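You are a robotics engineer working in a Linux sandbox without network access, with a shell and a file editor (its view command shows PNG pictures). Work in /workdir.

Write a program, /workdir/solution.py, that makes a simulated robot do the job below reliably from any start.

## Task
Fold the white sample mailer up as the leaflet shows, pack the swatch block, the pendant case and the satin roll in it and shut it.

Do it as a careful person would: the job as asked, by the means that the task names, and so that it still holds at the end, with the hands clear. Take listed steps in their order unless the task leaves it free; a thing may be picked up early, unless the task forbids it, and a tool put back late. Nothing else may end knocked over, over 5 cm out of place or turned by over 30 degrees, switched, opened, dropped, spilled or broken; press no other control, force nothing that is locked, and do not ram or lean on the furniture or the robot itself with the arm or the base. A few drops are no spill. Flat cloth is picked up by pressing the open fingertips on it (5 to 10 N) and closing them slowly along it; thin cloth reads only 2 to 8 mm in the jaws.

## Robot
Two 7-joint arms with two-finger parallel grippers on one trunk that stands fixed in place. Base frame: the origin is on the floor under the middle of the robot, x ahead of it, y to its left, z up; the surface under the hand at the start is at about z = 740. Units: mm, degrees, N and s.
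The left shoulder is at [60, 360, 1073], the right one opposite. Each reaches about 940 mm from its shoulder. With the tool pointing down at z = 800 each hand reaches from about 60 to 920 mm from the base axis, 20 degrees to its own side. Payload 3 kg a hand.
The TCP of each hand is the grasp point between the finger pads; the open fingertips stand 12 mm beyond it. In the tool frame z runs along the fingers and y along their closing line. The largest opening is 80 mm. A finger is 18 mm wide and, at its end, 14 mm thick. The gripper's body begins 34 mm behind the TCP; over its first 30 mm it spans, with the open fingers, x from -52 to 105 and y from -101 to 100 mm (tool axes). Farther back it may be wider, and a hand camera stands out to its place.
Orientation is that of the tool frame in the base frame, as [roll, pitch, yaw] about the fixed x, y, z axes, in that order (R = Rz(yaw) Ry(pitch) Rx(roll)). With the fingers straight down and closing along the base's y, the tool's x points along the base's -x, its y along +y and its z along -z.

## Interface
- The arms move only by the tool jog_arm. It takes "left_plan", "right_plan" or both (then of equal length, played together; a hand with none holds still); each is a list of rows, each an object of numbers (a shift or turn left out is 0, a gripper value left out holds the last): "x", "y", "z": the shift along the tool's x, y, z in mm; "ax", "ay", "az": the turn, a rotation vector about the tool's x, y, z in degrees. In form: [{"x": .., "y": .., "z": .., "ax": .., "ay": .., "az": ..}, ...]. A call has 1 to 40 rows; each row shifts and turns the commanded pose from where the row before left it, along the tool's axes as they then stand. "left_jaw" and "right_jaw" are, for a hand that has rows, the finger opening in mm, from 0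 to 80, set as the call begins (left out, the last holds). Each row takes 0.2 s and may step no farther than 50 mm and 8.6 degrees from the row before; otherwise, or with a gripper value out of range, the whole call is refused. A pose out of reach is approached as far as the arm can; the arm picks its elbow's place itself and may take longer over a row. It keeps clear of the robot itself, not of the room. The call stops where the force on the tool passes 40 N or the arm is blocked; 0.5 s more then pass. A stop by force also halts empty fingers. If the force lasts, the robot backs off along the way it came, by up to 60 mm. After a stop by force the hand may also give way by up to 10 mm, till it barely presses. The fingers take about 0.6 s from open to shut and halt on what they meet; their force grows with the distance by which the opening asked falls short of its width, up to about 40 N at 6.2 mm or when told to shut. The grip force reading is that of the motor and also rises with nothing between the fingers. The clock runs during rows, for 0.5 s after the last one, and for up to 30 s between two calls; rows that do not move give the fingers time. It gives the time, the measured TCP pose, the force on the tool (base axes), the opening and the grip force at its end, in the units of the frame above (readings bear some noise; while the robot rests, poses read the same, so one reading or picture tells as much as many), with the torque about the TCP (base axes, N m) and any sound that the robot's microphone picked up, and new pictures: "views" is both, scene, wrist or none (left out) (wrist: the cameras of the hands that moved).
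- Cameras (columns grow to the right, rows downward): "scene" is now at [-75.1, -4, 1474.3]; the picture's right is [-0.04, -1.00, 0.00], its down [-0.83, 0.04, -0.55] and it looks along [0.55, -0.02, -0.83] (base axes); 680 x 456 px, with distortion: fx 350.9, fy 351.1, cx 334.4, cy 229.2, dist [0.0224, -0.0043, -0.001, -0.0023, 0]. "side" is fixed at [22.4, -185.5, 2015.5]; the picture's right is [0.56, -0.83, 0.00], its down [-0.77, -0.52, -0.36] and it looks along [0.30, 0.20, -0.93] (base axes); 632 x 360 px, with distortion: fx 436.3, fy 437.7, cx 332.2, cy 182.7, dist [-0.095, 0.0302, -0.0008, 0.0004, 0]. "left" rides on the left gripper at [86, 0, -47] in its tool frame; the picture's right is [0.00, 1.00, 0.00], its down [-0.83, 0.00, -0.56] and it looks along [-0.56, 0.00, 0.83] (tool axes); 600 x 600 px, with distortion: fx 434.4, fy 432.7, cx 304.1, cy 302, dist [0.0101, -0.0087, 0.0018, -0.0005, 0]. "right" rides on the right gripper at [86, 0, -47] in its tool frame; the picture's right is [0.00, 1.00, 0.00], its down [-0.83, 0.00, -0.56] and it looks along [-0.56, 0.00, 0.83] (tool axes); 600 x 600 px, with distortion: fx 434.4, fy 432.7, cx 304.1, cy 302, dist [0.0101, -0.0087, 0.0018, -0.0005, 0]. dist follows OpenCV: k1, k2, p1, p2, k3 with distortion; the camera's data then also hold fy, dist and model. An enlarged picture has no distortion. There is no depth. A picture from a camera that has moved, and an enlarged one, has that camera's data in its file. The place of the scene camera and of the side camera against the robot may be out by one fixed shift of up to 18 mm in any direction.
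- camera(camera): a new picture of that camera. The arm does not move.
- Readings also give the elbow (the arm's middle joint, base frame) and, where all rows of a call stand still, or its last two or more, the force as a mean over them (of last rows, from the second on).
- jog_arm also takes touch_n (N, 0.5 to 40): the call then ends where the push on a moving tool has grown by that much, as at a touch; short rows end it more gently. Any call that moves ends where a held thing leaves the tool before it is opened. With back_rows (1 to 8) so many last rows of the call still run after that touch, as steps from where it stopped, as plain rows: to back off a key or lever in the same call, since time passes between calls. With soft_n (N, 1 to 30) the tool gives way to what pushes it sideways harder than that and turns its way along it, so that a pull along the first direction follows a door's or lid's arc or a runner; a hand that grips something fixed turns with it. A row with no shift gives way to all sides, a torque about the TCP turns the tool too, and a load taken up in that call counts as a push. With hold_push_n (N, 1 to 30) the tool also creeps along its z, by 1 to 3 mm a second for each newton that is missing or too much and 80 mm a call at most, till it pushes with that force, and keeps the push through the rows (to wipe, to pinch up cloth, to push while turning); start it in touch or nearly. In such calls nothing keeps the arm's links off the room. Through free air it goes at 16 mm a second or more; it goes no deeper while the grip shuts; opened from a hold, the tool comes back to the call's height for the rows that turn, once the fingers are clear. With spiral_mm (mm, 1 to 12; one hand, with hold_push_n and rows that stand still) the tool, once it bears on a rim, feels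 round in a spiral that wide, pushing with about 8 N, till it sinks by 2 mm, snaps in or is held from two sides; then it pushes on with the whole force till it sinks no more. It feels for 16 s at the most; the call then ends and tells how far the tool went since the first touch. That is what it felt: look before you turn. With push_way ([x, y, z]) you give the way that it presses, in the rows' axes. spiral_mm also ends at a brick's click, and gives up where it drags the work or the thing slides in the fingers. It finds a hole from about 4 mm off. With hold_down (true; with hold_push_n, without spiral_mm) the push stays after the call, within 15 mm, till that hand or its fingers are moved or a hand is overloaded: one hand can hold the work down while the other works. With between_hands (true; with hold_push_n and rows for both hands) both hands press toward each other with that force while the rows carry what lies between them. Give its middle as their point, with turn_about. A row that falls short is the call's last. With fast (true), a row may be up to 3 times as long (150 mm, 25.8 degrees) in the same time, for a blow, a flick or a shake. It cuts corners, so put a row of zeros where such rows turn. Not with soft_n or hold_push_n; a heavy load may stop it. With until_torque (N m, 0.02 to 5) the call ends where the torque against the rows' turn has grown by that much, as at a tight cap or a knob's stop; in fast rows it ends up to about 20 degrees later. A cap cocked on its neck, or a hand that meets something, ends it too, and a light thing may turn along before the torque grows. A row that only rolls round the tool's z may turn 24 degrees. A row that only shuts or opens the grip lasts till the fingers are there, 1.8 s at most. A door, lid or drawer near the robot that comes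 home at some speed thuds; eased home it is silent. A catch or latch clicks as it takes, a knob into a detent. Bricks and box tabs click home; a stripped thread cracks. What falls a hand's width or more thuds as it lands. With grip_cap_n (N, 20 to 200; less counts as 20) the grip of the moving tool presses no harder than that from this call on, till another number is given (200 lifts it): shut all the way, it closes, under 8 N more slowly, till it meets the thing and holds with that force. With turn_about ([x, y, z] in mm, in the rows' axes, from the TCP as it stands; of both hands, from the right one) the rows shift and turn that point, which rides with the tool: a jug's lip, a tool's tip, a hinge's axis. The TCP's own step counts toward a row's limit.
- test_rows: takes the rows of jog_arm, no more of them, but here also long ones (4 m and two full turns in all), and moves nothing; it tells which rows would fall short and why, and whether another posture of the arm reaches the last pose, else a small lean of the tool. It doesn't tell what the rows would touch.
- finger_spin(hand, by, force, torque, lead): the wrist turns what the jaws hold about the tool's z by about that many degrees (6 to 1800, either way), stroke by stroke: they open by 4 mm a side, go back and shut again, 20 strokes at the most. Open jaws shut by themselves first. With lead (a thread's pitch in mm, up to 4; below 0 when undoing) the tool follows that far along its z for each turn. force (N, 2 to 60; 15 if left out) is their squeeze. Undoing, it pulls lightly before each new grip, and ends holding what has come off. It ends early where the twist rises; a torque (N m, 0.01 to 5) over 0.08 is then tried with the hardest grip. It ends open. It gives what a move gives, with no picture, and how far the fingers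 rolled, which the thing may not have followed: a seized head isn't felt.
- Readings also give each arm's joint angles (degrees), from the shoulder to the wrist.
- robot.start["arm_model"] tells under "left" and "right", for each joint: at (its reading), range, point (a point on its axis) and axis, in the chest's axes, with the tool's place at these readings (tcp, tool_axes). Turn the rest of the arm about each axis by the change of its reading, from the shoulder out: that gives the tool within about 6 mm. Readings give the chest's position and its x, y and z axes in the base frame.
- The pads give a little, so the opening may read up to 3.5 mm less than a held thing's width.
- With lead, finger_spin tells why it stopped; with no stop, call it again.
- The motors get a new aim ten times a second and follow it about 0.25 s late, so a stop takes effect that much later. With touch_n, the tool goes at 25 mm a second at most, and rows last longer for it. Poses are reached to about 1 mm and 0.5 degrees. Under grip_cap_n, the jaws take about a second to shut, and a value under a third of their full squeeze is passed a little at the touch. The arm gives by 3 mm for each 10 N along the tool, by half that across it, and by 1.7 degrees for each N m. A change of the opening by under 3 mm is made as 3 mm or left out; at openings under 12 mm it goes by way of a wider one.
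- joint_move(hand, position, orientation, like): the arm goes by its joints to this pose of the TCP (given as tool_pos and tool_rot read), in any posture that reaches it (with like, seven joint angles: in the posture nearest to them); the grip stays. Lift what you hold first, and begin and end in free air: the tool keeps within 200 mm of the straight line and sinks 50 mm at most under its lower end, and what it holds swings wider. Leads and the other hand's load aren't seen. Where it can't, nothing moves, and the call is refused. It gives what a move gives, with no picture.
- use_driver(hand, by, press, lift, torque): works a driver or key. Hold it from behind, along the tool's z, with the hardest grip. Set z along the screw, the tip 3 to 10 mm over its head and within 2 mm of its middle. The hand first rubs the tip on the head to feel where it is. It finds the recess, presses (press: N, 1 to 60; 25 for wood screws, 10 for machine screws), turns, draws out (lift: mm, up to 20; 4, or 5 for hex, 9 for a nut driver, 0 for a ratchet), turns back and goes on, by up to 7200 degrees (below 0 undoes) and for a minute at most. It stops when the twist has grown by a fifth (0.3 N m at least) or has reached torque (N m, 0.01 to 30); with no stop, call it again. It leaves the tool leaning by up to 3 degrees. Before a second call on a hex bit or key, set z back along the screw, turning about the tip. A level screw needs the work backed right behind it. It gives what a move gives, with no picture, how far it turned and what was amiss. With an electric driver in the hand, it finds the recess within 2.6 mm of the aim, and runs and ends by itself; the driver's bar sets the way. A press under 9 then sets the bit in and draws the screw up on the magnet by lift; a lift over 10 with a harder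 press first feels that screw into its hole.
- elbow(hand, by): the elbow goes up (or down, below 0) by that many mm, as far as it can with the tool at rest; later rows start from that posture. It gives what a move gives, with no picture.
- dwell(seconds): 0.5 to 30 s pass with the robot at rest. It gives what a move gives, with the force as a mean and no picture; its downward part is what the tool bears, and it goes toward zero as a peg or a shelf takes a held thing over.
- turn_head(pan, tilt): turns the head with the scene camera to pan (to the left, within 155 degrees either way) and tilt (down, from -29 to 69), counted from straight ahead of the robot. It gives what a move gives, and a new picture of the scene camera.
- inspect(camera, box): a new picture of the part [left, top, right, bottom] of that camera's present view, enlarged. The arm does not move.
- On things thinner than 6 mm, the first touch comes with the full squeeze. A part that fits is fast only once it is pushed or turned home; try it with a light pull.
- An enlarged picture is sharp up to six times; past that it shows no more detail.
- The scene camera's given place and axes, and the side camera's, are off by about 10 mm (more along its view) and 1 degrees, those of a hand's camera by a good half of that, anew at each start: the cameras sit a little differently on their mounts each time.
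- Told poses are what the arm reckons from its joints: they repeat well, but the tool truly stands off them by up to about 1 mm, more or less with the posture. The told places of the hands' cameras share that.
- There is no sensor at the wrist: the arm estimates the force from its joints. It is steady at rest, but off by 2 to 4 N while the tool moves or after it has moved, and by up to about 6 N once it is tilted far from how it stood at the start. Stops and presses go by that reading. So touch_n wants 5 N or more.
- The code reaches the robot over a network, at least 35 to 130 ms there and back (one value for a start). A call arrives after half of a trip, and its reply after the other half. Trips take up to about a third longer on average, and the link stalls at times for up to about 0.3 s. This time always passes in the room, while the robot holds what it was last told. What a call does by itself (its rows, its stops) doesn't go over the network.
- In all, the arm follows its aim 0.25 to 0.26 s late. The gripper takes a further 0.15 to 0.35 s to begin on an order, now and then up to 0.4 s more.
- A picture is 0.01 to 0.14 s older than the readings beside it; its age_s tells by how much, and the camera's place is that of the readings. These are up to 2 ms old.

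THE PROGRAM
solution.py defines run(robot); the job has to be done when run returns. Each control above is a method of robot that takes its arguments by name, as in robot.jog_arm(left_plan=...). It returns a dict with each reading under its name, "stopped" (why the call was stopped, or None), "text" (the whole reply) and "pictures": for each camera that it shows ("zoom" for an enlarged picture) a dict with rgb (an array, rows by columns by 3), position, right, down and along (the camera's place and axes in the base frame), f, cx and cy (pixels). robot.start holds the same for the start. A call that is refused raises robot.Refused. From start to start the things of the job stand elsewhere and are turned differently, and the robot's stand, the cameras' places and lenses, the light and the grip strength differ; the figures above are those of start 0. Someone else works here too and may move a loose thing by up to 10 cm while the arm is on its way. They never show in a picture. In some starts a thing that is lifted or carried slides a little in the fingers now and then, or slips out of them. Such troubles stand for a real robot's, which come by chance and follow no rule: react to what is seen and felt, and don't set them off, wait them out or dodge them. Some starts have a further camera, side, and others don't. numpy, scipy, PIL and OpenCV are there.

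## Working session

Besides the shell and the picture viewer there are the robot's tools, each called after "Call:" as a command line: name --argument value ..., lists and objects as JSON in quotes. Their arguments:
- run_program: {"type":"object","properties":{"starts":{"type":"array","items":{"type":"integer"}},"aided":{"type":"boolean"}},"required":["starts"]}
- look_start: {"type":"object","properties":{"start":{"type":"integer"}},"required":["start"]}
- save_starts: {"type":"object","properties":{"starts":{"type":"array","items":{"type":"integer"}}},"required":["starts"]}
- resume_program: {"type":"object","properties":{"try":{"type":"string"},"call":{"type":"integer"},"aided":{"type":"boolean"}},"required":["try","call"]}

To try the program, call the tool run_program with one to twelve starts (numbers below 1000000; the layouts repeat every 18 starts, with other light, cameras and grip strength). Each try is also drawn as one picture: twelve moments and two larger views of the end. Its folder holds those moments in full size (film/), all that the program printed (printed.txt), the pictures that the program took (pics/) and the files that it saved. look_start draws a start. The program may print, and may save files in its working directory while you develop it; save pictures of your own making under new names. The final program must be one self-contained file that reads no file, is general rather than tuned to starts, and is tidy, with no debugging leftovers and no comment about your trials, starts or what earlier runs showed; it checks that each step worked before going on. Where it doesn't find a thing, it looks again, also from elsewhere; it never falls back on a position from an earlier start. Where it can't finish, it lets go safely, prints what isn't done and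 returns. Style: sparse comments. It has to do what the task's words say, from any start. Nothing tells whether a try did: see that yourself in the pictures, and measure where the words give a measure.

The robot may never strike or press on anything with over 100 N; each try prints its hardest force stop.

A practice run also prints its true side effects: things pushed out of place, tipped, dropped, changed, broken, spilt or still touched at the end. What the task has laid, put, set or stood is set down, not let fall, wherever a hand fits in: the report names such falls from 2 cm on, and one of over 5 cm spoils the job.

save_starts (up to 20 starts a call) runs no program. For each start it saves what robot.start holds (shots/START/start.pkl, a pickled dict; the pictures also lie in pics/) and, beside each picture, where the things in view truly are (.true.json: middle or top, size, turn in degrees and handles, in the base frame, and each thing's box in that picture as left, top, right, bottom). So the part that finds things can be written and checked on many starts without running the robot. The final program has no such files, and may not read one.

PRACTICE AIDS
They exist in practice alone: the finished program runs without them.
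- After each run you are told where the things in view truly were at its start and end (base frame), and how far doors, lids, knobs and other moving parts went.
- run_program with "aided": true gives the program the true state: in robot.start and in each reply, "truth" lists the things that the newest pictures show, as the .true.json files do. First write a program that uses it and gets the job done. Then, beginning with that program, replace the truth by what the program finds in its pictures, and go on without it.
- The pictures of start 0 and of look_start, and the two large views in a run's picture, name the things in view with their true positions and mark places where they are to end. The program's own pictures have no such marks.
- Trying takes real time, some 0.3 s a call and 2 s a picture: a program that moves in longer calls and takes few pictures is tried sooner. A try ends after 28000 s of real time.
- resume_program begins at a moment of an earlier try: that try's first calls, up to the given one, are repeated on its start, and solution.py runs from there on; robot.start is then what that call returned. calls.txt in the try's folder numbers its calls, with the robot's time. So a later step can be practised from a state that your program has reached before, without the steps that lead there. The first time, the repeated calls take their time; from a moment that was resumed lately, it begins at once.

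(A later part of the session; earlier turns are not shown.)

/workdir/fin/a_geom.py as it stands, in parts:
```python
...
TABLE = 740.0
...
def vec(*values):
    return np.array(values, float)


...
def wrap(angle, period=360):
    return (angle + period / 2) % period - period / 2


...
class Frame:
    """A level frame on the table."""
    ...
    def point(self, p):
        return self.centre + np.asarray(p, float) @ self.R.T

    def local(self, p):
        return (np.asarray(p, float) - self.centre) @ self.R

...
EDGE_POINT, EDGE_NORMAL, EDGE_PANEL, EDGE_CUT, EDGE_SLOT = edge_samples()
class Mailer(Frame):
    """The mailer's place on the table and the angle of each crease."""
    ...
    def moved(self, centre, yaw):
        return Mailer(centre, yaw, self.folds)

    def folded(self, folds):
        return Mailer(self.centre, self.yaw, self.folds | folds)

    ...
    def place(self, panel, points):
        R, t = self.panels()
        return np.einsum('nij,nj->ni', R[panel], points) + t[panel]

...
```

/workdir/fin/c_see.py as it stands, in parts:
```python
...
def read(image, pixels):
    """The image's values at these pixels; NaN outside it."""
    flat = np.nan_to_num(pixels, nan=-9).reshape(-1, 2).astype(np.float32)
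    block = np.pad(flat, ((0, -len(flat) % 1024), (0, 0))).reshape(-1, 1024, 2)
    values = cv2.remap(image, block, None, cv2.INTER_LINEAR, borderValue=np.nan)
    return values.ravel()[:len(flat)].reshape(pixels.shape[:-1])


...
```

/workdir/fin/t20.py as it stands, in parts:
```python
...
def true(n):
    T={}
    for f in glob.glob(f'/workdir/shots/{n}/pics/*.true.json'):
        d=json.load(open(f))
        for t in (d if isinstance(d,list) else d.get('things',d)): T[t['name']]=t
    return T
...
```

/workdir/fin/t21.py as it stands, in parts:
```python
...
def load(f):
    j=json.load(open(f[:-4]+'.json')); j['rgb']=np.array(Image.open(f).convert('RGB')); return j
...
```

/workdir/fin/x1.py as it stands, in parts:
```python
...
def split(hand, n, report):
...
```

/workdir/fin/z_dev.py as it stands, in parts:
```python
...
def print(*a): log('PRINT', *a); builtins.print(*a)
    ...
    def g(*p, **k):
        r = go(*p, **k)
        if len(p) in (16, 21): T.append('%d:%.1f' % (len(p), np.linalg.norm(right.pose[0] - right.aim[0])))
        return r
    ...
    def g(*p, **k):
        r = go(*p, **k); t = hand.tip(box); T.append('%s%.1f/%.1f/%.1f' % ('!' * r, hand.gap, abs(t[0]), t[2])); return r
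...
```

```bash
cd /workdir/runs/142_start37; ls pics | grep scene.png | tr '\n' ' '; echo; grep ' > ' log.txt | tr '\n' ';' ; python3 - <<'E'
import cv2,glob,numpy as np
fs=sorted(glob.glob('pics/*scene.png')); a=cv2.imread(fs[0],0)
ims=[]
t=a[20:70,170:260]
for f in fs:
    b=cv2.imread(f,0); r=cv2.matchTemplate(b[:140,120:320],t,cv2.TM_CCOEFF_NORMED); _,m,_,p=cv2.minMaxLoc(r); print(f,round(m,2),p[0]-50,p[1]-20)
E
```

```text
000_scene.png 006_scene.png 021_scene.png 022_scene.png 023_scene.png 024_scene.png 025_scene.png 039_scene.png 099_scene.png 355_scene.png 368_scene.png 379_scene.png 392_scene.png 403_scene.png 416_scene.png 
21 > raise_front;21 > pin_for_front left right;32 > fold_front left right;56 > raise_back;56 > carry 103 -15;71 > pin_for_back right;79 > fold_back left right;110 > lock_right;110 > carry 200 -90;125 > pin_side right;135 > fold_ears left;149 > pin_ears left;171 > fold_ears right;185 > roll_side right;212 > seat_side right 2;223 > unpin_ears left;234 > lock_left;234 > clamp_side right;246 > roll_side left;273 > seat_side left 4;295 > pack_all;295 > carry 200 -115;310 > pack swatch block;317 > pick;325 > set_down;334 > carry 200 -115;334 > pack pendant case;341 > pick;349 > set_down;358 > carry 200 -115;358 > pack satin roll;365 > pick;373 > set_down;382 > bend_wings;382 > carry 200 -115;382 > hold_lid right;388 > fold_wing left;408 > hold_lid left;415 > fold_wing right;443 > shut;443 > carry 200 -115;443 > pin_box right;449 > bend_tuck left;460 > shut_lid left;pics/000_scene.png 1.0 0 0
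pics/006_scene.png 0.85 0 0
pics/021_scene.png 0.86 0 0
pics/022_scene.png 0.86 0 0
pics/023_scene.png 0.86 0 0
pics/024_scene.png 0.86 0 0
pics/025_scene.png 0.86 0 0
pics/039_scene.png 0.35 0 0
pics/099_scene.png 0.46 -2 -3
pics/355_scene.png 0.77 -2 -2
pics/368_scene.png 0.67 -2 -2
pics/379_scene.png 0.77 -2 -2
pics/392_scene.png 0.69 -2 -2
pics/403_scene.png 0.77 -2 -2
pics/416_scene.png 0.77 -2 -2
```

```bash
cd /workdir/fin; cat f_fold.py
```

```text
# ---------------------------------------------------------------- folding the walls

SKIM = .8


def pin_for_front(left, right, box):
    """The right hand goes down first, as it has to pass under the left arm."""
    at = box.poser(down(0, 0, 1), (0, -14, 12))
    hold = box.pose((-25, 15, 3), leaning(-90, -35), (-6, 0, 12))
    right.jaws(0)
    right.travel(at(100, -150, 150), [at(40, -130, 0), at(40, -30, 10)])
    right.go(at(40, -135, 30 if box.folds['front'] < 20 else 70))
    left.jaws(80)
    left.travel(raised(hold, 200), [hold])
    left.pin(hold, 21, drag=box.R @ vec(0, -.3, 0))


def fold_front(left, right, box):
    """Scoops the front wall off the table and bends it well past upright, as it springs back."""
    u, nail = 40, (0, -14, 12)
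    at = box.poser(down(0, 0, 1), nail)

    def arc(angle, radius, lean):
        return box.pose((u, -71.5 - radius * cos(angle), floor + radius * sin(angle)),
                        down(0, np.clip((angle - 45) * .3, 0, 12), lean), nail)

    def polar():
        _, v, w = right.tip(box, nail)
        return math.degrees(math.atan2(w - floor, -71.5 - v)), math.hypot(w - floor, -71.5 - v)

    floor = 0
    if box.folds['front'] < 14:
        # The table may end close by, so its height is felt on the card.
        if box.folds['front'] < 2:
            floor = right.feel(at(u, -117, 3)) - SKIM
            right.go(at(u, -117, floor + 10))
        # A first lift, by friction, leaves the wall high enough for the finger to get under it.
        for squeeze in (4, 4.4, 4.8):
            right.go(at(u, -130, floor + 10), at(u, -129, floor + 4), at(u, -129, floor + 1.3))
            right.go(at(u, -120, floor), step=3)
            radius = polar()[1] - squeeze
            right.go(*[arc(a, radius + max(0, a - 24) / 12, 1) for a in (0, *range(2, 45, 3))], step=3)
            if math.dist(right.pose[0], right.aim[0]) > 2:
                break
            right.go(arc(48, 65, 1), arc(25, 65, 1))
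        else:
            raise Trouble('the front wall does not come off the table')
        right.go(arc(36, radius + 3, 1), arc(28, radius + 5, 1), arc(20, radius + 8, -3), step=4)
    right.go(arc(16, 60, -8), arc(6, 56, -12))
    right.go(arc(9, 47, -12), *[arc(a, np.interp(a, (13, 60), (45, 43.5)), -12) for a in range(13, 132, 6)], step=5)
    left.lift(30)
    left.go(box.pose((-100, 150, 200), leaning(-90, -35), (-6, 0, 12)), step=45)
    right.go(box.pose((u, -39, 10), down(0, 12, -8), nail), step=2, touch_n=14)
    right.go(*[arc(a, 43.5, -10) for a in np.arange(polar()[0] - 4, 66, -6)], arc(66, 80, -10))


def pin_for_back(right, box):
    at = box.poser(leaning(-90, 25), (6, 0, 12))
    right.jaws(0)
    right.travel(at(-20, -44, 123), [at(-20, -44, 3)])
    right.go(at(-20, -25, 80), at(-20, -32, 20))
    right.pin(at(-20, -44, 3), 22, drag=box.R @ vec(0, .2, 0))


def fold_back(left, right, box):
    """Lifts the lid and the back wall as one, then bends the wall past upright by itself."""
    scoop = box.poser(down(180, 0, -1), (0, -14, 12))
    edge, floor = (-9, 0, 12), 0

    def at(v, w, lean):
        return box.pose((0, v, floor + w), leaning(90, lean), edge)

    def arc(angle, radius, lean, under=0):
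        return at(71.5 + radius * cos(angle) - under * sin(lean), radius * sin(angle) - under * cos(lean), lean)

    def swing(angle, radius):
        return scoop(0, 71.5 + radius * cos(angle), floor + radius * sin(angle))

    later = [arc(70, 120, 50), arc(88, 43, 42), arc(138, 43, 10)]
    left.jaws(0)
    if box.folds['back'] + box.folds['lid'] < 4:
        # A first lift leaves the lid off the table, so that the fingers can get under it.
        left.travel(scoop(0, 318, 150), [scoop(0, 318, 0), *later])
        left.go(scoop(0, 318, 30))
        floor = .4 + left.feel(scoop(0, 318, 0))
        left.go(scoop(0, 318, floor - 1))
        left.feel_edge(box, scoop(0, 310, floor - 1), V)
        left.go(*[swing(a, 236 - .16 * a) for a in range(2, 31, 2)])
        left.go(*[swing(a, 239 - .26 * a) for a in range(28, 9, -3)])
        left.go(scoop(0, 314, floor + 40), step=3)
        left.go(scoop(0, 330, 45))
    else:
        left.travel(at(335, 150, 18), later)
    left.go(at(335, 40, 18), at(325, 8, 18))
    left.go(arc(6, 236, 18, 17), step=8)
    left.go(*[arc(a, 236 - .12 * a, min(58, 6 + 2 * a), 17) for a in range(8, 31, 2)])
    left.go(arc(40, 213, 66), arc(50, 211, 70), arc(60, 208, 74), arc(71, 205, 76), step=12)
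    left.go(arc(70, 165, 76), arc(69, 120, 64), arc(70, 80, 55), step=10)
    left.go(at(106, 74, 44), at(114, 68, 38), at(115, 45, 37), step=10)
    left.go(at(108, 35, 36), at(96, 37, 37), arc(68, 42, 38), arc(80, 42, 39), arc(95, 42, 36), arc(110, 42, 30),
            arc(118, 41.5, 25), arc(124, 39.5, 22), step=8)
    left.go(*[arc(a, 40, 22 - .4 * (a - 124)) for a in range(126, 150, 2)], touch_n=10)
    _, v, w = left.tip(box, edge)
    reached = math.degrees(math.atan2(w - floor, v - 71.5))
    left.go(*[arc(a, 41, min(42, 14 + .6 * (140 - a))) for a in np.arange(reached - 4, 68, -4)],
            at(150, 50, 42), at(220, 150, 20))
    away = box.poser(leaning(-90, 25), (6, 0, 12))
    right.lift(14)
    right.go(away(-20, -32, 20), away(-20, -25, 80), away(-20, -60, 120))


# ---------------------------------------------------------------- ears and sides

def on_ear(side, end, wall, angle, along, behind):
    """A point behind an ear of the front (end -1) or back (end 1) wall, at mid height."""
    inward = along * sin(angle) - behind * cos(angle)
    return vec(side * (104.7 + along * cos(angle) + behind * sin(angle)),
               end * (71.5 + 30 * cos(wall) - inward * sin(wall)), 1.5 + 30 * sin(wall) + inward * cos(wall))


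def back_ear_path(side, box):
    """Ways to get behind the ear, to sweep it round and to leave it, with one of the open fingers."""
    wall, finger, corner = box.folds['back'], (0, side * 54, 12), (-9, side * 54, 12)

    def early(angle):
        lean = np.interp(angle, (0, 45, 90), (25, 18, 12))
        R = mirrored(side, -angle, lean * cos(angle) + angle / 18, -lean * sin(angle))
        return box.pose(on_ear(side, 1, wall, angle, 56, 2), R, finger)

    def late(angle, shift=0):
        R = mirrored(side, -90, 5, -np.interp(angle, (90, 150), (12, 18)))
        return box.pose(on_ear(side, 1, wall, angle, 50, 1.5) + shift, R, corner)

    start = on_ear(side, 1, wall, 0, 56, 16)
    return ([box.pose(start + (side * u, 0, w), mirrored(side, 0, 25), finger) for u, w in ((30, 40), (30, 0), (0, 0))],
            [early(a) for a in range(0, 91, 15)] + [late(a) for a in np.linspace(100, 172, 8)],
            [late(a) for a in (*np.linspace(164, 80, 12), 62)] + [late(62, vec(side * 15, 0, 55))])


def front_ear_path(side, box):
    wall = box.folds['front']
    R = mirrored(side, -90, 5, np.clip((90 - wall) * .45, 0, 8))

    def arc(angle, slack=0, shift=0):
        behind = 9 * abs(cos(angle)) + 7 * abs(sin(angle)) + 1.5 + slack
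        point = on_ear(side, -1, wall, angle, np.interp(angle, (130, 170), (50, 46)), behind)
        return box.pose(point + shift, R, (0, side * 47, 12))

    return ([arc(0, 16, vec(side * u, 0, w)) for u, w in ((20, 60), (20, 0), (0, 0))],
            [arc(a) for a in np.linspace(0, 172, 15)],
            [arc(a) for a in (*np.linspace(164, 80, 12), 66)] + [arc(66, 0, vec(side * 15, 0, 55))])


def fold_ears(hand, paths):
    hand.jaws(80)
    approach, sweep, _ = paths[0]
    hand.travel(raised(approach[0], 60), approach + sweep[::2])
    for approach, sweep, retreat in paths:
        hand.go(*approach)
        hand.go(*sweep, step=10)
        hand.go(*retreat, step=8)


def pin_side(hand, box):
    at = box.poser(mirrored(hand.side, -90, 8))
    hand.jaws(0)
    hand.travel(at(hand.side * 150, 0, 130), [at(hand.side * 135, 0, 3)])
    hand.go(at(hand.side * 135, 0, 80))
    hand.pin(at(hand.side * 135, 0, 3), 20)


def unpin_side(hand, box):
    hand.lift(14)
    hand.go(box.pose((hand.side * 190, 0, 110), mirrored(hand.side, -90, 8)))


def pin_ears(left, box):
    """Presses both left ears down, which holds the front and back walls upright."""
    at = box.poser(down(180, 0, 3))
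    left.jaws(80)
    left.travel(at(-170, 0, 130), [at(-94, 0, 48)])
    left.go(at(-106, 5, 95), at(-106, 12, 70))
    left.go(at(-106, 12, 52), step=2, touch_n=5)
    left.slide(box.R @ vec(0, -16, 0), 8, hold_push_n=12)
    # Closing the fingers draws the walls upright. Past upright, they would be in the way of the side.
    for gap in (73, 66, 59, 53, 49, 45, 41, 37):
        left.slide(box.R @ vec(1.6, .4, 0), 5, jaw=gap, hold_push_n=22)
        if left.tip(box)[2] < 51.6:
            break
    left.keep_pressing(22, left.aim[1][:, 2], rows=5)


def unpin_ears(left, box):
    at = box.poser(down(180))
    left.lift(12)
    left.go(at(-100, -5, 70), at(-110, -30, 90), at(-190, -30, 120))


def at_side(hand, box, u, w, lean=0, across=0):
    """A pose at the middle of the hand's own side, for a point across the fingertips toward the box."""
    side = hand.side
    return box.pose((side * u, 4 - 4 * side, w), mirrored(side, -90, lean), (0, side * across, 12))


def lift_edge(hand, box):
    """Gets the fingertip a hold on the edge of a flat side; tells the table's height."""
    def at(u, w):
        return at_side(hand, box, u, floor + w, -1, 14)

    floor = 0
    hand.go(at(230, 30))
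    floor = hand.feel(at(228, 0))
    hand.go(at(228, -SKIM))
    hand.feel_edge(box, at(218.3, -SKIM), hand.side * U)
    # A first lift leaves the edge off the table, so that it is met higher up on the finger.
    hand.go(*[at(u, w) for u, w in ((216.5, -SKIM), (216.2, 2), (215.3, 7), (213, 15), (208.5, 26), (203, 37))])
    hand.go(*[at(u, w) for u, w in ((206, 33), (209, 28), (212, 23), (215, 19), (218, 16), (221, 14), (226, 13))])
    hand.go(at(226, 3), at(226, .3))
    hand.feel_edge(box, at(217.3, .3), hand.side * U)
    hand.go(at(216, .3))
    return floor


def scoop_side(hand, box):
    """Scoops a side up and pushes it over the ears."""
    def arc(angle, radius, lean=-1, across=14, hinge=.4):
        return at_side(hand, box, 108 + radius * cos(angle), floor + hinge + radius * sin(angle), lean, across)

    folds = np.cumsum([box.folds[name] for name in WALLS[hand.name]])
    floor, start = 0, math.degrees(math.atan2(sin(folds) @ (53, 7, 50) - 12, cos(folds) @ (53, 7, 50)))
    hand.jaws(0)
    hand.travel(arc(53, 150), [arc(0, 120), at_side(hand, box, 99, 13, 0, 5)])
    hand.go(arc(44, 129))
    if start < 3:
        floor = lift_edge(hand, box)
    else:
        hand.go(arc(start + 10, 125), arc(start, 120))
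    hand.go(*[arc(a, np.interp(a, (3, 8, 22, 30), (107.3, 106, 102.5, 101)))
              for a in (3, 8, 15, 22, 30, 38, *range(44, 77, 8)) if a >= start])
    hand.stay(5, jaw=56)
    hand.go(*[arc(a, 101, .3 * (a - 76), 42) for a in (94, 100)])
    hand.go(*[arc(a, 50, 8, 42, 54.5) for a in range(118, 151, 8)])
    hand.go(*[arc(a, 50, 10, 42, 54.5) for a in range(158, 183, 8)])


def catch_side(hand, box):
    """Pushes a side that has sprung half open back over the ears."""
    def on_inner_wall(folds):
        outer, roof, inner = np.cumsum(folds)
        u = 108 + 53 * cos(outer) + 7 * cos(roof) + 36 * cos(inner) + 8 * sin(inner)
        w = 1.5 + 53 * sin(outer) + 7 * sin(roof) + 36 * sin(inner) - 1.5 * cos(inner)
        return at_side(hand, box, u, w, 10, 47)

    way = [on_inner_wall(folds) for folds in np.linspace([box.folds[n] for n in WALLS[hand.name]], (82, 82, 42), 8)]
    start = way[0][0] + box.R @ vec(20 * hand.side, 0, 25), way[0][1]
    hand.jaws(80)
    hand.travel(raised(start, 30), [way[0], way[-1]])
    hand.go(start, *way, step=8)
    for gap in (68, 56):
        hand.go(*[at_side(hand, box, 74, 45, 10, gap / 2)] * 3, jaw=gap)


def roll_side(hand, box):
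    """Rolls a side over the ears and down inside them, ending astride it."""
    outer, roof, _ = (box.folds[name] for name in WALLS[hand.name])
    (scoop_side if outer < 30 or roof < 30 else catch_side)(hand, box)
    hand.go(at_side(hand, box, 74, 43.3, 10, 28), step=5)
    for gap, u, w, lean in ((44, 75, 34.3, 7), (35, 77, 22.3, 3), (28, 83, 16.3, 1), (22, 87.8, 16.3, 0)):
        hand.go(*[at_side(hand, box, u, w, lean, gap / 2)] * 3, jaw=gap, jolts=True)


def straddle_side(hand, box):
    hand.jaws(34)
    hand.travel(at_side(hand, box, 102, 80), [at_side(hand, box, 102, 12)])
    if hand.go(at_side(hand, box, 102, 20), step=5, touch_n=10):
        raise Trouble('something is in the way of taking the side wall')


def seat_side(hand, box, clicks):
    """Pinches the double wall. Leaning out lifts the tabs toward their slots, leaning in drives them home."""
    for force in (22, 26, 22, 28, 28):
        for gap, u, lean in ((14, 101.8, 0), (5, 104.7, 2)):
            hand.go(*[at_side(hand, box, u, 16.3, lean)] * 5, jaw=gap, jolts=True)
            hand.go(*[at_side(hand, box, u, 16.3, 5)] * 2, jolts=True)
        hand.go(at_side(hand, box, 104.7, 15), jolts=True)
        if hand.gap < 7.5:
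            raise Trouble(f'the {hand.name} side is not between the fingers')
        if hand.gap < 11:
            hand.stay(8, hold_push_n=force, jolts=True)
            hand.go(*[(hand.aim[0], at_side(hand, box, 0, 0, -3)[1])] * 3, hold_push_n=force, jolts=True)
            hand.stay(8, jaw=15, hold_push_n=force, jolts=True)
            hand.stay(4, hold_push_n=28, jolts=True)
            if hand.rig.clicks >= clicks or hand.tip(box)[2] < 10.3:
                return
            hand.lift(13)
    raise Trouble(f'the tabs of the {hand.name} side do not go home')


def clamp_side(hand, box):
    """Takes the double wall near the front, out of the other hand's way, and holds the box by it."""
    def at(w):
        return box.pose((hand.side * 104.5, -52, w), mirrored(hand.side, -90))

    hand.jaws(30)
    hand.travel(at(70), [at(11)])
    if hand.go(at(14), step=5, touch_n=10):
        raise Trouble('something is in the way of taking the side wall')
    hand.go(at(11))
    hand.stay(3, hold_push_n=8)
    if not 7 < hand.jaws(0, cap=20) < 12:
        raise Trouble('the side wall is not between the fingers')
    hand.keep_pressing(18, rows=5)


def release_side(hand):
    if hand.gap > 6:
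        hand.jaws(80)
    hand.lift(16)


# ---------------------------------------------------------------- the lid

LID, TUCK = 139.2, 46.5


def lid_hinge(box):
    return vec(0, 71.5 + 52.8 * cos(box.folds['back']), 1.5 + 52.8 * sin(box.folds['back']))


def lid_lean(box):
    """The lid's lean from upright toward the front."""
    return box.folds['back'] + box.folds['lid'] - 90


def lid_axes(lean):
    """Along a panel that leans so far, and out of its inner face."""
    return vec(0, -sin(lean), cos(lean)), vec(0, -cos(lean), -sin(lean))


def from_side(box, side, u, ahead, up, angle=0, tool_point=TIP):
    """A pose beside the open lid, with the fingers along a wing that is bent by the angle."""
    along, inner = lid_axes(lid_lean(box))
    out = side * U * cos(angle) + inner * sin(angle)
    return box.pose(lid_hinge(box) + side * u * U + ahead * inner + up * along,
                    axes(-cos(28) * out - sin(28) * along, along), tool_point)


def hold_lid(hand, box):
    """Takes a corner of the tuck flap, as the light box would slide away from a push on a wing."""
    def at(u):
        return from_side(box, hand.side, u, 0, LID + 20 + (u - 68) * .5)

    hand.jaws(50)
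    hand.travel(raised(at(130), 40), [at(68)])
    hand.go(at(130), at(68))
    if not 1.5 < hand.jaws(0, cap=25) < 5:
        raise Trouble('the tuck flap is not between the fingers')
    return at(130)


def fold_wing(hand, box):
    """Starts the wing's crease, rolls the wing round with the front finger and presses it flat on the lid."""
    def grip(angle, depth=22):
        return from_side(box, hand.side, 97.3 + depth * cos(angle), depth * sin(angle), 100, angle)

    def push(gap, *places, **options):
        hand.go(*[from_side(box, hand.side, u, ahead - gap / 2, 106, 0, (9, 0, 12)) for u, ahead in places], **options)

    start = box.folds[hand.name + ' wing']
    hand.jaws(50 if start < 45 else 36)
    hand.travel(raised(grip(0, 68), 40), [grip(0), grip(40), grip(75), grip(0, -25)])
    if start < 45:
        hand.go(grip(start, 68), grip(start))
        if not 1.5 < hand.jaws(0, cap=20) < 5:
            raise Trouble('the wing is not between the fingers')
        hand.go(*[grip(a) for a in (*np.linspace(start, 75, 16), *range(70, 41, -5), 42, 42)])
        hand.stay(3, jaw=36)
        hand.go(grip(42, 68), grip(20, 68))
    push(36, (152, 12), (137, 12))
    push(36, (132, 16.5), (127, 23), (120, 29.5), (110, 33), (99, 33.5), (90, 32.5), step=6)
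    push(30, (90, 28), (90, 28), (82, 27.5), jaw=30, step=4)
    push(22, (82, 20), (82, 20), (70, 19.5), jaw=22, step=4)
    push(12, (70, 10), (70, 10), *[(70, 6.5)] * 6, jaw=0, step=4)
    push(12, *[(70, 10)] * 4, jaw=12)
    push(22, (70, 20), (70, 20), (82, 20), jaw=22, step=4)
    push(30, (82, 28), (82, 28), (90, 28), (100, 28), (112, 28), jaw=30, step=3)
    push(30, (165, 28))


def pin_box(right, box):
    at = box.poser(leaning(0, 42))
    right.jaws(0)
    right.travel(at(170, 0, 150), [at(110.5, 0, 55)])
    right.go(at(110.5, 0, 65))
    right.go(at(110.5, 0, 48), step=2, touch_n=6)
    right.keep_pressing(20, box.R @ vec(-.05, 0, -1), rows=5)
    if abs(right.tip(box)[2] - 53) > 7:
        raise Trouble('the side wall is not under the fingertips')


def unpin_box(right, box):
    right.lift(14)
    right.go(box.pose((170, 0, 130), leaning(0, 42)))


def on_lid(box, lean, along=LID):
    return lid_hinge(box) + 35 * U + along * lid_axes(lean)[0]


def bend_tuck(left, box):
    """Takes the tuck flap, stands the lid upright by it, and starts the flap's crease."""
    lean, bend = lid_lean(box), box.folds['tuck']

    def grip(lean, bend, depth=18):
        along = lid_axes(lean + bend)[0]
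        return box.pose(on_lid(box, lean) + depth * along, axes(-along, -U))

    def sweep(start, end):
        count = int(np.abs(np.subtract(end, start)).max() / 4) + 2
        left.go(*[grip(*row) for row in np.linspace(start, end, count)])

    left.jaws(60)
    left.travel(grip(lean, bend, 110), [grip(lean, bend), grip(15, 0), grip(-4, 55)])
    left.go(grip(lean, bend, 80), grip(lean, bend))
    if not 1.5 < left.jaws(0, cap=20) < 5:
        raise Trouble('the tuck flap is not between the fingers')
    beyond = -.8 * lean
    sweep((lean, bend), (beyond, bend))
    sweep((beyond, bend), (-4, bend))
    sweep((-4, bend), (-4, 55))
    sweep((-4, 55), (0, 27))
    left.jaws(46)
    left.go(grip(0, 27, 62))


def shut_lid(left, box):
    """Two fingers astride the tuck's crease keep it bent while the lid comes down."""
    gap = 46

    def on_end(lean, bend, above=0):
        along, inner = lid_axes(lean + bend)
        return box.pose(on_lid(box, lean) + TUCK * along - 1.5 * sin(bend) * inner + above * W,
                        down(180, 0, 15), (0, -gap / 2 - 7, 12))

    def astride(lean, bend, depth):
        along, inner = lid_axes(lean + bend)
        slant = math.degrees(math.asin((depth * sin(bend) + 1.5 - 1.5 * cos(bend)) / gap))
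        return box.pose(on_lid(box, lean) + depth * along - 1.5 * inner,
                        down(180, 0, 90 - lean - slant), (0, -gap / 2, 12))

    def on_top(lean, slant, above=0):
        return box.pose(on_lid(box, lean, 95) - (1.5 + above) * lid_axes(lean)[1],
                        down(180, 0, 90 - lean - slant), (0, gap / 2, 12))

    def push(poses):
        if poses and left.go(*poses, step=8, touch_n=16):
            raise Trouble('the tuck flap does not give way')

    lean, bend = lid_lean(box), box.folds['tuck']
    way = [(17, 82, 38), (22, 90, 36), (28, 96, 33), (35, 102, 31), (42, 107, 28)]
    left.jaws(gap)
    if lean + bend < 70:
        start = on_end(lean, bend, 40)
        if math.dist(left.aim[0], start[0]) < 100:
            left.go(raised(left.aim, 25), start)
        else:
            left.travel(start, [on_end(lean, bend), astride(*way[0]), on_top(90, 2)])
        left.go(on_end(lean, bend, 3))
        push([on_end(*row) for row in np.linspace((lean, bend), (max(12, lean + 3), 72), 5)])
    else:
        left.travel(raised(astride(lean, bend, 36), 50), [astride(lean, bend, 36), on_top(90, 2)])
        push([astride(*row) for row in np.linspace((lean, bend, 36), (lean + 4, max(bend, 90), 34), 4)])
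    push([astride(*row) for row in way if row[0] > lean + 4])
    for bend in (117, 125):
        left.go(astride(50, bend - 4, 27), astride(57, bend - 2, 26), astride(65, bend, 25), step=8)
        if not left.go(astride(71, bend, 24), astride(77, bend, 21), step=3, touch_n=10):
            break
        left.go(astride(65, bend, 25), astride(57, bend - 2, 26), step=8)
    else:
        raise Trouble('the tuck flap does not get in behind the front wall')
    left.go(on_top(78, 20), on_top(79, 10), on_top(81, 2), step=5)
    left.go(on_top(86, 2), on_top(92, 2), step=4)
    left.go(on_top(90, 2), on_top(90, 2, 30), on_top(90, 2, 100))
```

```bash
cd /workdir/fin; cat > /tmp/lay.py <<'E'
import glob,json,math,numpy as np
src=''.join(open(f).read() for f in sorted(glob.glob('/workdir/fin/[a-h]_*.py'))); exec(src)
LAY={}
for d in glob.glob('/workdir/shots/*'):
    k=int(d.split('/')[-1])%18
    for f in glob.glob(d+'/**/*.true.json',recursive=True):
        J=json.load(open(f)); J=J if isinstance(J,list) else J.get('things',J)
        for t in J: LAY.setdefault(k,{}).setdefault(t['name'],t)
E
cat > /tmp/l1.py <<'E'
exec(open('/tmp/lay.py').read())
print({k:v for k,v in LAY[1]['leaflet'].items()}); print(LAY[1]['mailing box']); print(LAY[1]['sample board'])
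for k in range(18):
    L=LAY[k]; g=lambda n:(np.round(L[n]['centre'][:2]).tolist(),round(L[n].get('yaw',0))) if n in L else None
    print(k,g('white sample mailer'),g('leaflet'),g('mailing box'),g('mailing box lid'),g('sample board'))
E
python3 /tmp/l1.py
```

```text
{'name': 'leaflet', 'centre': [812.0, 132.0, 873.0], 'size': [420.0, 193.0, 265.0], 'yaw': -90.0, 'tilt': 0, 'foot_top_z': [740.0, 1005.0], 'box': [289, -16, 481, 104]}
{'name': 'mailing box', 'centre': [690.0, -374.0, 781.0], 'size': [350.0, 330.0, 82.0], 'yaw': 93.0, 'tilt': 0, 'foot_top_z': [740.0, 821.0], 'box': [435, 70, 498, 222]}
{'name': 'sample board', 'centre': [352.0, -251.0, 744.0], 'size': [120.0, 260.0, 9.0], 'yaw': 125.0, 'tilt': 0, 'foot_top_z': [740.0, 749.0], 'box': [387, 203, 456, 319]}
0 ([375.0, 82.0], -62) ([841.0, 120.0], -86) ([829.0, -336.0], 88) ([827.0, -337.0], 0) ([458.0, -217.0], -85)
1 ([381.0, 93.0], -75) ([812.0, 132.0], -90) ([690.0, -374.0], 93) ([688.0, -374.0], 0) ([352.0, -251.0], 125)
2 ([439.0, 222.0], -123) None ([741.0, -187.0], -83) ([744.0, -187.0], 0) ([384.0, -152.0], -142)
3 ([355.0, 95.0], -101) ([875.0, 258.0], -75) ([797.0, -333.0], 174) ([797.0, -336.0], 0) ([510.0, -245.0], 9)
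4 ([510.0, 163.0], -108) None None ([945.0, -183.0], 0) ([559.0, -135.0], 132)
5 ([424.0, 171.0], -112) ([917.0, 97.0], -88) ([785.0, -315.0], 89) ([782.0, -315.0], 0) ([389.0, -302.0], -164)
6 ([379.0, 141.0], -79) ([870.0, 91.0], -90) ([790.0, -340.0], 98) ([787.0, -341.0], 0) ([439.0, -167.0], -91)
7 ([420.0, 278.0], -95) None ([763.0, -214.0], 166) ([762.0, -216.0], 0) ([387.0, -118.0], 38)
8 ([387.0, 131.0], -116) ([823.0, 173.0], -78) ([782.0, -358.0], -175) ([782.0, -361.0], 0) ([399.0, -208.0], -81)
9 ([466.0, 50.0], -101) ([942.0, -13.0], -97) None ([832.0, -448.0], 0) ([481.0, -324.0], 77)
10 ([397.0, 76.0], -79) ([850.0, 40.0], -90) ([721.0, -389.0], 100) ([718.0, -389.0], 0) ([377.0, -348.0], 20)
11 ([411.0, 187.0], -75) None ([799.0, -272.0], 90) ([796.0, -272.0], 0) ([451.0, -137.0], -85)
12 ([392.0, 53.0], -113) ([868.0, 27.0], -88) None ([759.0, -420.0], 0) ([385.0, -353.0], 137)
13 ([392.0, 124.0], -78) ([864.0, 65.0], -98) None ([759.0, -417.0], 0) ([391.0, -250.0], -174)
14 ([397.0, 158.0], -80) ([899.0, 281.0], -89) None ([854.0, -173.0], 0) ([498.0, -146.0], 105)
15 ([325.0, 29.0], -87) ([788.0, 179.0], -88) ([791.0, -342.0], -9) ([791.0, -339.0], 0) ([364.0, -275.0], 95)
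16 ([457.0, 211.0], -110) None ([829.0, -324.0], 73) ([826.0, -324.0], 0) ([424.0, -184.0], -14)
17 ([546.0, 253.0], -38) None None ([864.0, -320.0], 0) ([492.0, -140.0], -8)
```

```bash
cd /workdir/fin; cat > /tmp/l2.py <<'E'
exec(open('/tmp/lay.py').read())
def rect(t,P,size=None):
    s=size or t['size']; F=Frame(t['centre'][:2],t['yaw']); L=np.abs(F.local(P)[:,:2])-np.array(s[:2])/2
    return (np.linalg.norm(np.maximum(L,0),axis=1)+np.minimum(L.max(1),0)).min()
for k in range(18):
    L=LAY[k]; m=L['white sample mailer']; start=Mailer(m['centre'][:2],m['yaw']).folded({'front':77})
    x=start.centre[0]; depth=np.clip(460,x-15,x+105); yaw=-15; goal=Frame((depth,np.clip(start.centre[1]+5,100,260)),yaw)
    h=vec(30,-77,0); begin,end=start.point(h),goal.point(h); out=[]
    for ex,dx,ey in ((1,10,1),(2,10,1),(2,0,1),(2,0,2),(2,-15,2)):
        clear=vec(begin[0]+dx,max(begin[1]+70,end[1]+60),TABLE); d=[]
        fr=[Frame(begin+t*(clear-begin),start.yaw) for t in (0,.5)]+[Frame(clear+np.array([t**ex if end[0]>clear[0] else t,t**ey,0])*(end-clear),start.yaw+t*wrap(yaw-start.yaw)) for t in np.linspace(0,1,25)]
        P=np.vstack([start.moved(f.point(-h),f.yaw).place(EDGE_PANEL,EDGE_POINT) for f in fr])
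        r=[rect(L[n],P) if n in L else 999 for n in ('leaflet','mailing box','sample board')]+[np.linalg.norm(P[:,:2]-(60,360),axis=1).min()]
        out.append(' '.join('%4.0f'%v for v in r))
    print('%2d'%k,' | '.join(out))
E
python3 /tmp/l2.py
```

```text
 0   39  133   20  173 |   42  137   20  159 |   52  137   20  150 |   52  138   20  144 |   57  138   20  132
 1   -3  108    6  194 |    6  108    6  164 |   16  108    6  156 |   16  108    6  147 |   16  108    6  135
 2  999    6   27  196 |  999    6   27  183 |  999    6   27  180 |  999    6   27  176 |  999    6   27  171
 3   46   98   21  204 |   90   98   21  162 |   96   98   21  155 |   88   98   21  144 |   97   98   21  133
 4  999  999    1  251 |  999  999    1  241 |  999  999    1  236 |  999  999    1  230 |  999  999    1  223
 5   33   93  106  206 |   62   93  106  185 |   70   93  106  180 |   69   93  106  173 |   80   93  106  167
 6   51  176   21  183 |   67  176   21  147 |   77  176   21  140 |   77  176   21  133 |   77  176   21  122
 7  999  129   46  180 |  999  129   46  162 |  999  129   46  158 |  999  129   46  158 |  999  129   46  153
 8  -54  120   35  212 |  -17  120   35  180 |  -10  120   35  175 |  -18  120   35  167 |   -8  120   35  158
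 9   58  999   83  250 |   68  999   83  237 |   70  999   83  232 |   70  999   83  222 |   70  999   83  214
10   18  123   57  211 |   29  123   57  183 |   39  123   57  175 |   39  123   57  166 |   39  123   57  155
11  999  139   41  185 |  999  139   41  157 |  999  139   41  150 |  999  139   41  147 |  999  139   41  137
12    3  999   73  232 |   40  999   73  201 |   48  999   73  195 |   47  999   73  185 |   59  999   73  176
13   59  999   18  194 |   62  999   18  162 |   62  999   18  154 |   62  999   18  147 |   62  999   18  135
14   66  999   37  188 |   79  999   37  156 |   89  999   37  149 |   89  999   37  144 |   90  999   37  133
15    5   89   26  176 |   37   89   26  140 |   37   89   26  133 |   37   89   26  125 |   37   89   26  115
16  999  134   38  199 |  999  134   38  187 |  999  134   38  183 |  999  134   38  179 |  999  134   38  174
17  999  999  122  260 |  999  999  122  258 |  999  999  122  252 |  999  999  122  250 |  999  999  122  240
```

```bash
cd /workdir/runs/141_start26; grep -E 'BUMP|carry' log.txt | head; python3 - <<'E'
import cv2,glob,numpy as np
fs=sorted(glob.glob('pics/*scene.png')); a=cv2.imread(fs[1]); b=cv2.imread(fs[-1]); 
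cv2.imwrite('/tmp/cmp.png',np.vstack([a[:260],b[:260]]))
E
```

```text
52 > carry 128 -15
107 > carry 200 -90
292 > carry 219 -100
316 > carry 219 -100
340 > carry 219 -100
364 > carry 219 -100
425 > carry 219 -100
```

View /tmp/cmp.png

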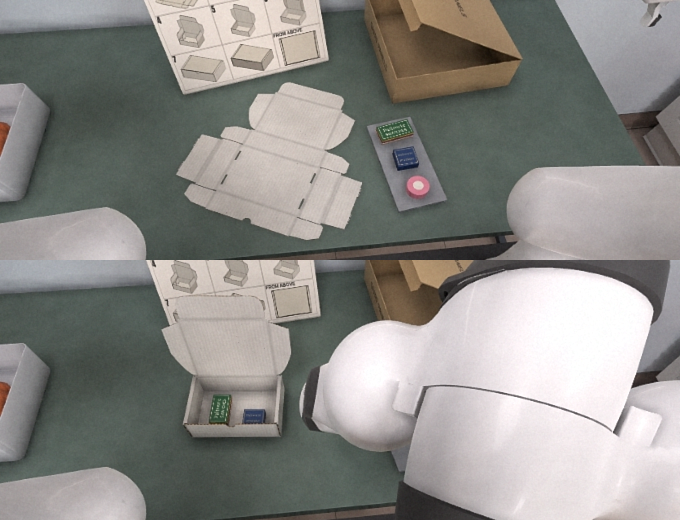

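```bash
cd /workdir/fin; cat > /tmp/l2.py <<'E'
exec(open('/tmp/lay.py').read())
def rect(t,P,size=None):
    s=size or t['size']; F=Frame(t['centre'][:2],t['yaw']); L=np.abs(F.local(P)[:,:2])-np.array(s[:2])/2
    return (np.linalg.norm(np.maximum(L,0),axis=1)+np.minimum(L.max(1),0)).min()
for k in range(18):
    L=LAY[k]; m=L['white sample mailer']; start=Mailer(m['centre'][:2],m['yaw']).folded({'front':77})
    x=start.centre[0]; depth=np.clip(460,x-15,x+105); yaw=-15; goal=Frame((depth,np.clip(start.centre[1]+5,100,260)),yaw)
    h=vec(30,-77,0); begin,end=start.point(h),goal.point(h); out=[]
    for mg,dy in ((-999,70),(0,70),(15,70),(25,70),(25,50)):
        clear=vec(begin[0]+10,max(begin[1]+dy,end[1]+60),TABLE); d=[]
        far=lambda f: start.moved(f.point(-h),f.yaw).place(EDGE_PANEL,EDGE_POINT)[:,0].max()
        fr=[Frame(clear+t*(end-clear),start.yaw+t*wrap(yaw-start.yaw)) for t in np.linspace(0,1,13)]
        lim=max(far(Frame(begin,start.yaw))-mg,far(fr[-1]))
        fr=[Frame(f.centre-vec(max(0,far(f)-lim),0,0),f.yaw) for f in fr]
        fr=[Frame(begin+t*(fr[0].centre-begin),start.yaw) for t in (0,.5)]+fr
        P=np.vstack([start.moved(f.point(-h),f.yaw).place(EDGE_PANEL,EDGE_POINT) for f in fr])
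        r=[rect(L[n],P) if n in L else 999 for n in ('leaflet','mailing box','sample board')]+[np.linalg.norm(P[:,:2]-(60,360),axis=1).min()]
        out.append(' '.join('%4.0f'%v for v in r))
    print('%2d'%k,' | '.join(out))
E
python3 /tmp/l2.py; cat b_arm.py | head -60; sed -n 1,232p e_rig.py
```

```text
 0   39  133   20  173 |   45  133   20  165 |   45  133   20  165 |   45  133   20  165 |   45  131   20  169
 1   -3  108    6  194 |   16  108    6  176 |   16  108    6  164 |   16  108    6  164 |   16  108    6  169
 2  999    6   27  196 |  999    6   27  196 |  999    6   27  193 |  999    6   27  183 |  999    6   27  182
 3   47   98   21  205 |   73   98   21  165 |   73   98   21  165 |   73   98   21  165 |   74   98   21  169
 4  999  999    1  252 |  999  999    1  252 |  999  999    1  252 |  999  999    1  252 |  999  999    1  252
 5   33   93  106  206 |   74   93  106  204 |   80   93  106  189 |   80   93  106  179 |   80   93  106  179
 6   51  176   21  183 |   77  176   21  164 |   77  176   21  154 |   77  176   21  154 |   77  176   21  156
 7  999  129   46  180 |  999  129   46  180 |  999  129   46  180 |  999  129   46  180 |  999  129   46  180
 8  -53  120   35  213 |  -11  120   35  167 |    0  120   35  156 |    0  120   35  156 |    2  120   35  157
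 9   58  999   83  251 |   70  999   83  251 |   70  999   83  250 |   70  999   83  241 |   70  999   83  244
10   18  123   57  211 |   39  123   57  195 |   39  123   57  181 |   39  123   57  172 |   39  123   57  178
11  999  139   41  185 |  999  139   41  185 |  999  139   41  178 |  999  139   41  168 |  999  139   41  168
12    4  999   73  232 |   58  999   73  192 |   66  999   73  178 |   66  999   73  174 |   66  999   73  177
13   59  999   18  194 |   62  999   18  179 |   62  999   18  164 |   62  999   18  156 |   62  999   18  159
14   66  999   37  189 |   87  999   37  179 |   90  999   37  164 |   90  999   37  154 |   90  999   37  156
15    6   89   26  176 |   31   89   26  151 |   31   89   26  151 |   31   89   26  151 |   31   89   26  151
16  999  134   38  199 |  999  134   38  199 |  999  134   38  199 |  999  134   38  199 |  999  134   38  200
17  999  999  122  260 |  999  999  122  260 |  999  999  122  260 |  999  999  122  254 |  999  999  122  253
# ---------------------------------------------------------------- the arms' shape

def hand_boxes(gap):
    """Boxes that enclose a hand, as corners in the tool frame; the fingers come first."""
    spans = []
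    for s in (1, -1):
        spans += [((-10, 10), (s * gap / 2, s * (gap / 2 + 16)), (-8, 12)),
                  ((-11, 11), (s * gap / 2, s * (gap / 2 + 26)), (-35, -8))]
    spans += [((-28, 28), (-101, 101), (-110, -34)), ((74, 109), (-17, 17), (-83, -46)),
              ((28, 80), (-10, 10), (-90, -66)), ((-52, -28), (-20, 20), (-82, -43))]
    return [np.array([(x, y, z) for x in xs for y in ys for z in zs], float) for xs, ys, zs in spans]


def clearance(pose, gap, points):
    local = (points - pose[0]) @ pose[1]
    return min(np.linalg.norm(local - np.clip(local, box.min(0), box.max(0)), axis=1).min()
               for box in hand_boxes(gap))


class Arm:
    def __init__(self, hand, model, chest, chest_axes):
        chest, C = np.array(chest), np.array(chest_axes)
        self.hand = hand
        self.zero = np.radians(model['at'])
        self.limits = np.radians(model['range'])
        self.limits[3, 0] = np.radians(STRETCHED_ELBOW)
        self.points = np.array(model['point']) @ C + chest
        self.axes = unit(np.array(model['axis']) @ C)
        self.tcp = np.array(model['tcp']) @ C + chest
        self.tool = Rotation.from_matrix((np.array(model['tool_axes']) @ C).T).as_matrix()
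        self.shoulder = self.points[1]

    def forward(self, q):
        R, t, points, joint_axes = np.eye(3), np.zeros(3), [], []
        for point, axis, angle in zip(self.points, self.axes, np.degrees(q - self.zero)):
            points.append(R @ point + t)
            joint_axes.append(R @ axis)
            step = turn(axis, angle)
            R, t = R @ step, R @ (point - step @ point) + t
        return R @ self.tcp + t, R @ self.tool, np.array(points), np.array(joint_axes)

    def solve(self, pose, q, rounds=40):
        """Joint angles near q for the pose, and by how much they miss it."""
        low, high = self.limits.T
        for k in range(rounds):
            p, R, points, joint_axes = self.forward(q)
            error = np.r_[(pose[0] - p) / 300, Rotation.from_matrix(pose[1] @ R.T).as_rotvec()]
            J = np.vstack([np.cross(joint_axes, p - points).T / 300, joint_axes.T])
            inverse = J.T @ np.linalg.inv(J @ J.T + 1e-4 * np.eye(6))
            step = inverse @ error
            if k < rounds - 6:
                comfort = -2 * ((2 * q - low - high) / (high - low)) ** 7
                comfort[2] -= q[2] / 2
                step += .15 * (np.eye(7) - inverse @ J) @ comfort
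            size = np.abs(step).max()
            q = np.clip(q + step * min(1, .35 / max(size, 1e-9)), low, high)
            if size < 1e-3:
                break
        return q, 300 * np.linalg.norm(error[:3]) + 5 * np.degrees(np.linalg.norm(error[3:]))

# ---------------------------------------------------------------- moving

def rotation_between(a, b):
    return Rotation.from_matrix(a[1].T @ b[1]).as_rotvec(degrees=True)


def row_between(a, b):
    values = np.r_[(b[0] - a[0]) @ a[1], rotation_between(a, b)].round(4)
    return dict(zip(('x', 'y', 'z', 'ax', 'ay', 'az'), values.tolist()))


def between(a, b, share):
    return (a[0] + share * (b[0] - a[0]),
            a[1] @ Rotation.from_rotvec(share * rotation_between(a, b), degrees=True).as_matrix())


def subdivide(paths, step, twist):
    """Cuts equally long lists of poses into short rows that keep in time with each other."""
    tracks = [[] for _ in paths]
    for legs in zip(*[zip(path, path[1:]) for path in paths]):
        size = max(max(math.dist(a[0], b[0]) / step, np.linalg.norm(rotation_between(a, b)) / twist) for a, b in legs)
        count = max(1, math.ceil(size - 1e-6))
        for track, (a, b) in zip(tracks, legs):
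            track += [between(a, b, k / count) for k in range(1, count + 1)]
    return tracks


class Hand:
    """One arm. A pose is the position and the orientation matrix of its TCP."""

    def __init__(self, rig, name):
        self.rig, self.name, self.side = rig, name, SIDE[name]
        self.arm = Arm(name, rig.now['arm_model'][name], rig.now['chest position'], rig.now['chest axes'])
        self.home = vec(380, -580 * self.side, SAFE + 60), down(180)
        self.aim, self.hold, self.asked_gap = self.pose, None, self.gap

    @property
    def pose(self):
        return (vec(*self.rig.now[self.name + '_tool_pos']),
                Rotation.from_euler('xyz', self.rig.now[self.name + '_tool_rot'], degrees=True).as_matrix())

    @property
    def gap(self):
        return self.rig.now[self.name + '_finger_gap']

    def tip(self, frame, tool_point=TIP):
        p, R = self.pose
        return frame.local(p + R @ tool_point)

    def reaches(self, *poses):
        return self.arm.posture(poses)[0] > 4

    def go(self, *poses, **options):
        return self.rig.move({self: poses}, **options)

    def slide(self, shift, rows, **options):
        p, R = self.aim
        return self.go(*[(p + shift * k / rows, R) for k in range(1, rows + 1)], **options)

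    def stay(self, rows, **options):
        return self.go(*[self.aim] * rows, **options)

    def jaws(self, gap, cap=200):
        """Sets the opening and waits till the fingers rest."""
        self.stay(4, jaw=gap, grip_cap_n=cap)
        before = gap
        for _ in range(4):
            if abs(self.gap - before) < .7:
                break
            before = self.gap
            self.stay(1)
        return self.gap

    def feel(self, pose, outward=W):
        """Brings the fingertip up against something hard near the pose; tells how much farther out that lies."""
        p, R = pose
        self.go((p + 7 * outward, R))
        for depth in (3, 6, 9):
            self.go((p - depth * outward, R), step=3)
            found = (self.pose[0] - p) @ outward
            if found + depth > 1.6:
                return found
        raise Trouble('the fingertip meets nothing')

    def feel_edge(self, box, pose, outward):
        """Feels for an edge of the mailer, and corrects the mailer's place by it."""
        outward = box.R @ outward
        box.centre = box.centre + self.feel(pose, outward) * outward

    def keep_pressing(self, force, way=-W, rows=7):
        self.stay(rows, hold_push_n=force, hold_down=True, push_way=(unit(way) @ self.aim[1]).tolist())
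        self.hold = force, way

    def pin(self, pose, force, drag=np.zeros(3)):
        """Pins the card to the table, and keeps pressing while the other hand works."""
        self.go(raised(pose, 10))
        self.go(raised(pose, 2), step=4)
        self.keep_pressing(force, drag - W - .33 * unit((pose[0] - self.arm.shoulder) * (1, 1, 0)))

    def lift(self, by, step=15):
        """Rises off something that it may have been pressing on, and takes its bearings anew."""
        self.aim = self.pose
        goal = raised(self.aim, by)
        if self.go(goal, step=step, slack=40, jolts=True):
            self.go(goal, step=step, slack=40)
        self.aim = self.pose

    def travel(self, pose, then=()):
        """Goes to the pose from above, in a posture that also suits the poses to come."""
        if self.aim[0][2] < SAFE - 5:
            self.go(raised(self.aim, SAFE - self.aim[0][2]), step=45, slack=60)
        high = raised(pose, max(0, SAFE - pose[0][2]))
        roomy = vec(450, -250 * self.side, high[0][2]), high[1]
        for share in (0, .25, .5, .75):
            via = between(high, roomy, share)
            if self.swing_to(via, self.arm.posture([via, pose, *then])[1]):
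                if math.dist(self.aim[0], pose[0]) > 1:
                    self.go(high, pose, step=45)
                return
        raise OutOfReach(f'the {self.name} arm finds no way')

    def swing_to(self, pose, posture):
        angles = Rotation.from_matrix(pose[1]).as_euler('xyz', degrees=True)
        try:
            stop = self.rig.call('joint_move', hand=self.name, position=pose[0].tolist(),
                                 orientation=angles.tolist(), like=np.degrees(posture).tolist())['stopped']
        except Trouble:
            return False
        self.aim = pose if not stop and math.dist(self.pose[0], pose[0]) < 4 else self.pose
        if stop:
            raise Trouble(stop)
        return True

    def park(self):
        if math.dist(self.aim[0], self.home[0]) > 10:
            self.travel(self.home)

    def view_from(self, frame, target, bearing=None, tilt=15, distance=430, swing=0):
        """A picture of the target from about that bearing, or from nearer to the arm's own side."""
        own = frame.bearing(self.arm.shoulder)
        wanted = own if bearing is None else bearing
        for share, flatter, scale in ((0, 0, 1), (0, 10, 1), (.3, 10, .95), (.5, 15, .9), (.5, -10, 1), (1, 20, .85)):
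            heading, slope = wanted + share * wrap(own - wanted), tilt + flatter
            level = vec(cos(heading), sin(heading), 0)
            S = turn(level, swing * (1 - share))
            eye = target + scale * distance * S @ (sin(slope) * level + cos(slope) * W)
            pose = frame.pose(eye, S @ leaning(heading, slope - 27), CAMERA)
            if self.reaches(pose, raised(pose, max(0, SAFE - pose[0][2]))):
                try:
                    self.travel(pose)
                    return self.rig.view(self.name)
                except OutOfReach:
                    pass
        raise OutOfReach(f'the {self.name} camera cannot be brought to look')


class Rig:
    """The robot, its newest readings, and the corrections found for its cameras."""

    def __init__(self, robot):
        self.robot, self.now, self.clicks = robot, robot.start, 0
        self.left, self.right = self.hands = [Hand(self, name) for name in HANDS]
        self.corrections, self.casts = {}, {}

    def call(self, name, **arguments):
        try:
            reply = getattr(self.robot, name)(**arguments)
        except self.robot.Refused as refusal:
            raise Trouble(f'{name} was refused: {refusal}') from None
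        if 'left_tool_pos' in reply:
            self.now = reply
        self.clicks += str(reply.get('heard')).count('click')
        return reply

    def move(self, paths, step=30, twist=7, jaw=None, carrying=False, jolts=False, slack=15, **options):
        """Takes hands together along their lists of poses. True if a touch ended the move."""
        tracks = subdivide([[hand.aim, *path] for hand, path in paths.items()], step, twist)
        pressing, done, renewals = 'hold_push_n' in options, 0, 0
        for hand in paths:
            hand.hold = None
        while done < len(tracks[0]):
            for hand, track in zip(paths, tracks):
                poses = [hand.aim] + track[done:done + 40]
                options[hand.name + '_plan'] = [row_between(a, b) for a, b in zip(poses, poses[1:])]
                if jaw is not None:
                    options[hand.name + '_jaw'] = hand.asked_gap = float(jaw)
            stop = self.call('jog_arm', **options)['stopped']
            short = 0
            for hand, track in zip(paths, tracks):
                goal = track[done:done + 40][-1]
                miss = math.dist(hand.pose[0], goal[0])
                hand.aim, short = hand.pose if stop or pressing or miss > 8 else goal, max(short, miss)
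            if not stop:
                if short > slack and not pressing:
                    raise OutOfReach('a place is out of reach')
                done += 40
                continue
            overload, row = 'passed its limit' in stop, re.search(r'row (\d+)', stop)
            holder = next((hand for hand in self.hands if hand.hold and overload), None)
            jolted = holder and f'{holder.name} hand' in stop and renewals < 3
            if holder:
                # An overload of either hand ends a hold.
                holder.aim, renewals = holder.pose, renewals + 1
                holder.keep_pressing(*holder.hold)
            if row and (jolted or 'held thing left' in stop and not carrying):
                done += int(row[1]) - 1
            elif 'as much as was asked' in stop or overload and jolts:
                return True
            else:
                raise Trouble(stop)
        return False

    def park(self):
        for hand in self.hands:
            hand.park()

    def view(self, camera):
        """A new picture, white-balanced and with the robot's own parts masked."""
        picture = self.call('camera', camera=camera)['pictures'][camera]
        view = View(picture, self.corrections.get(camera, np.zeros(6)))
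        for hand in self.hands:
            (p, R), boxes = hand.pose, hand_boxes(hand.gap)
            for box in boxes[:4] if hand.name == camera else boxes:
                view.hide_hull(p + box @ R.T)
            if hand.name != camera:
                view.hide_spheres(*hand.arm.spheres(np.radians(self.now[hand.name + '_joint angles'])))
        if camera not in self.casts:
            self.casts[camera] = view.colour_cast()
        view.balance(self.casts[camera])
        return view
```

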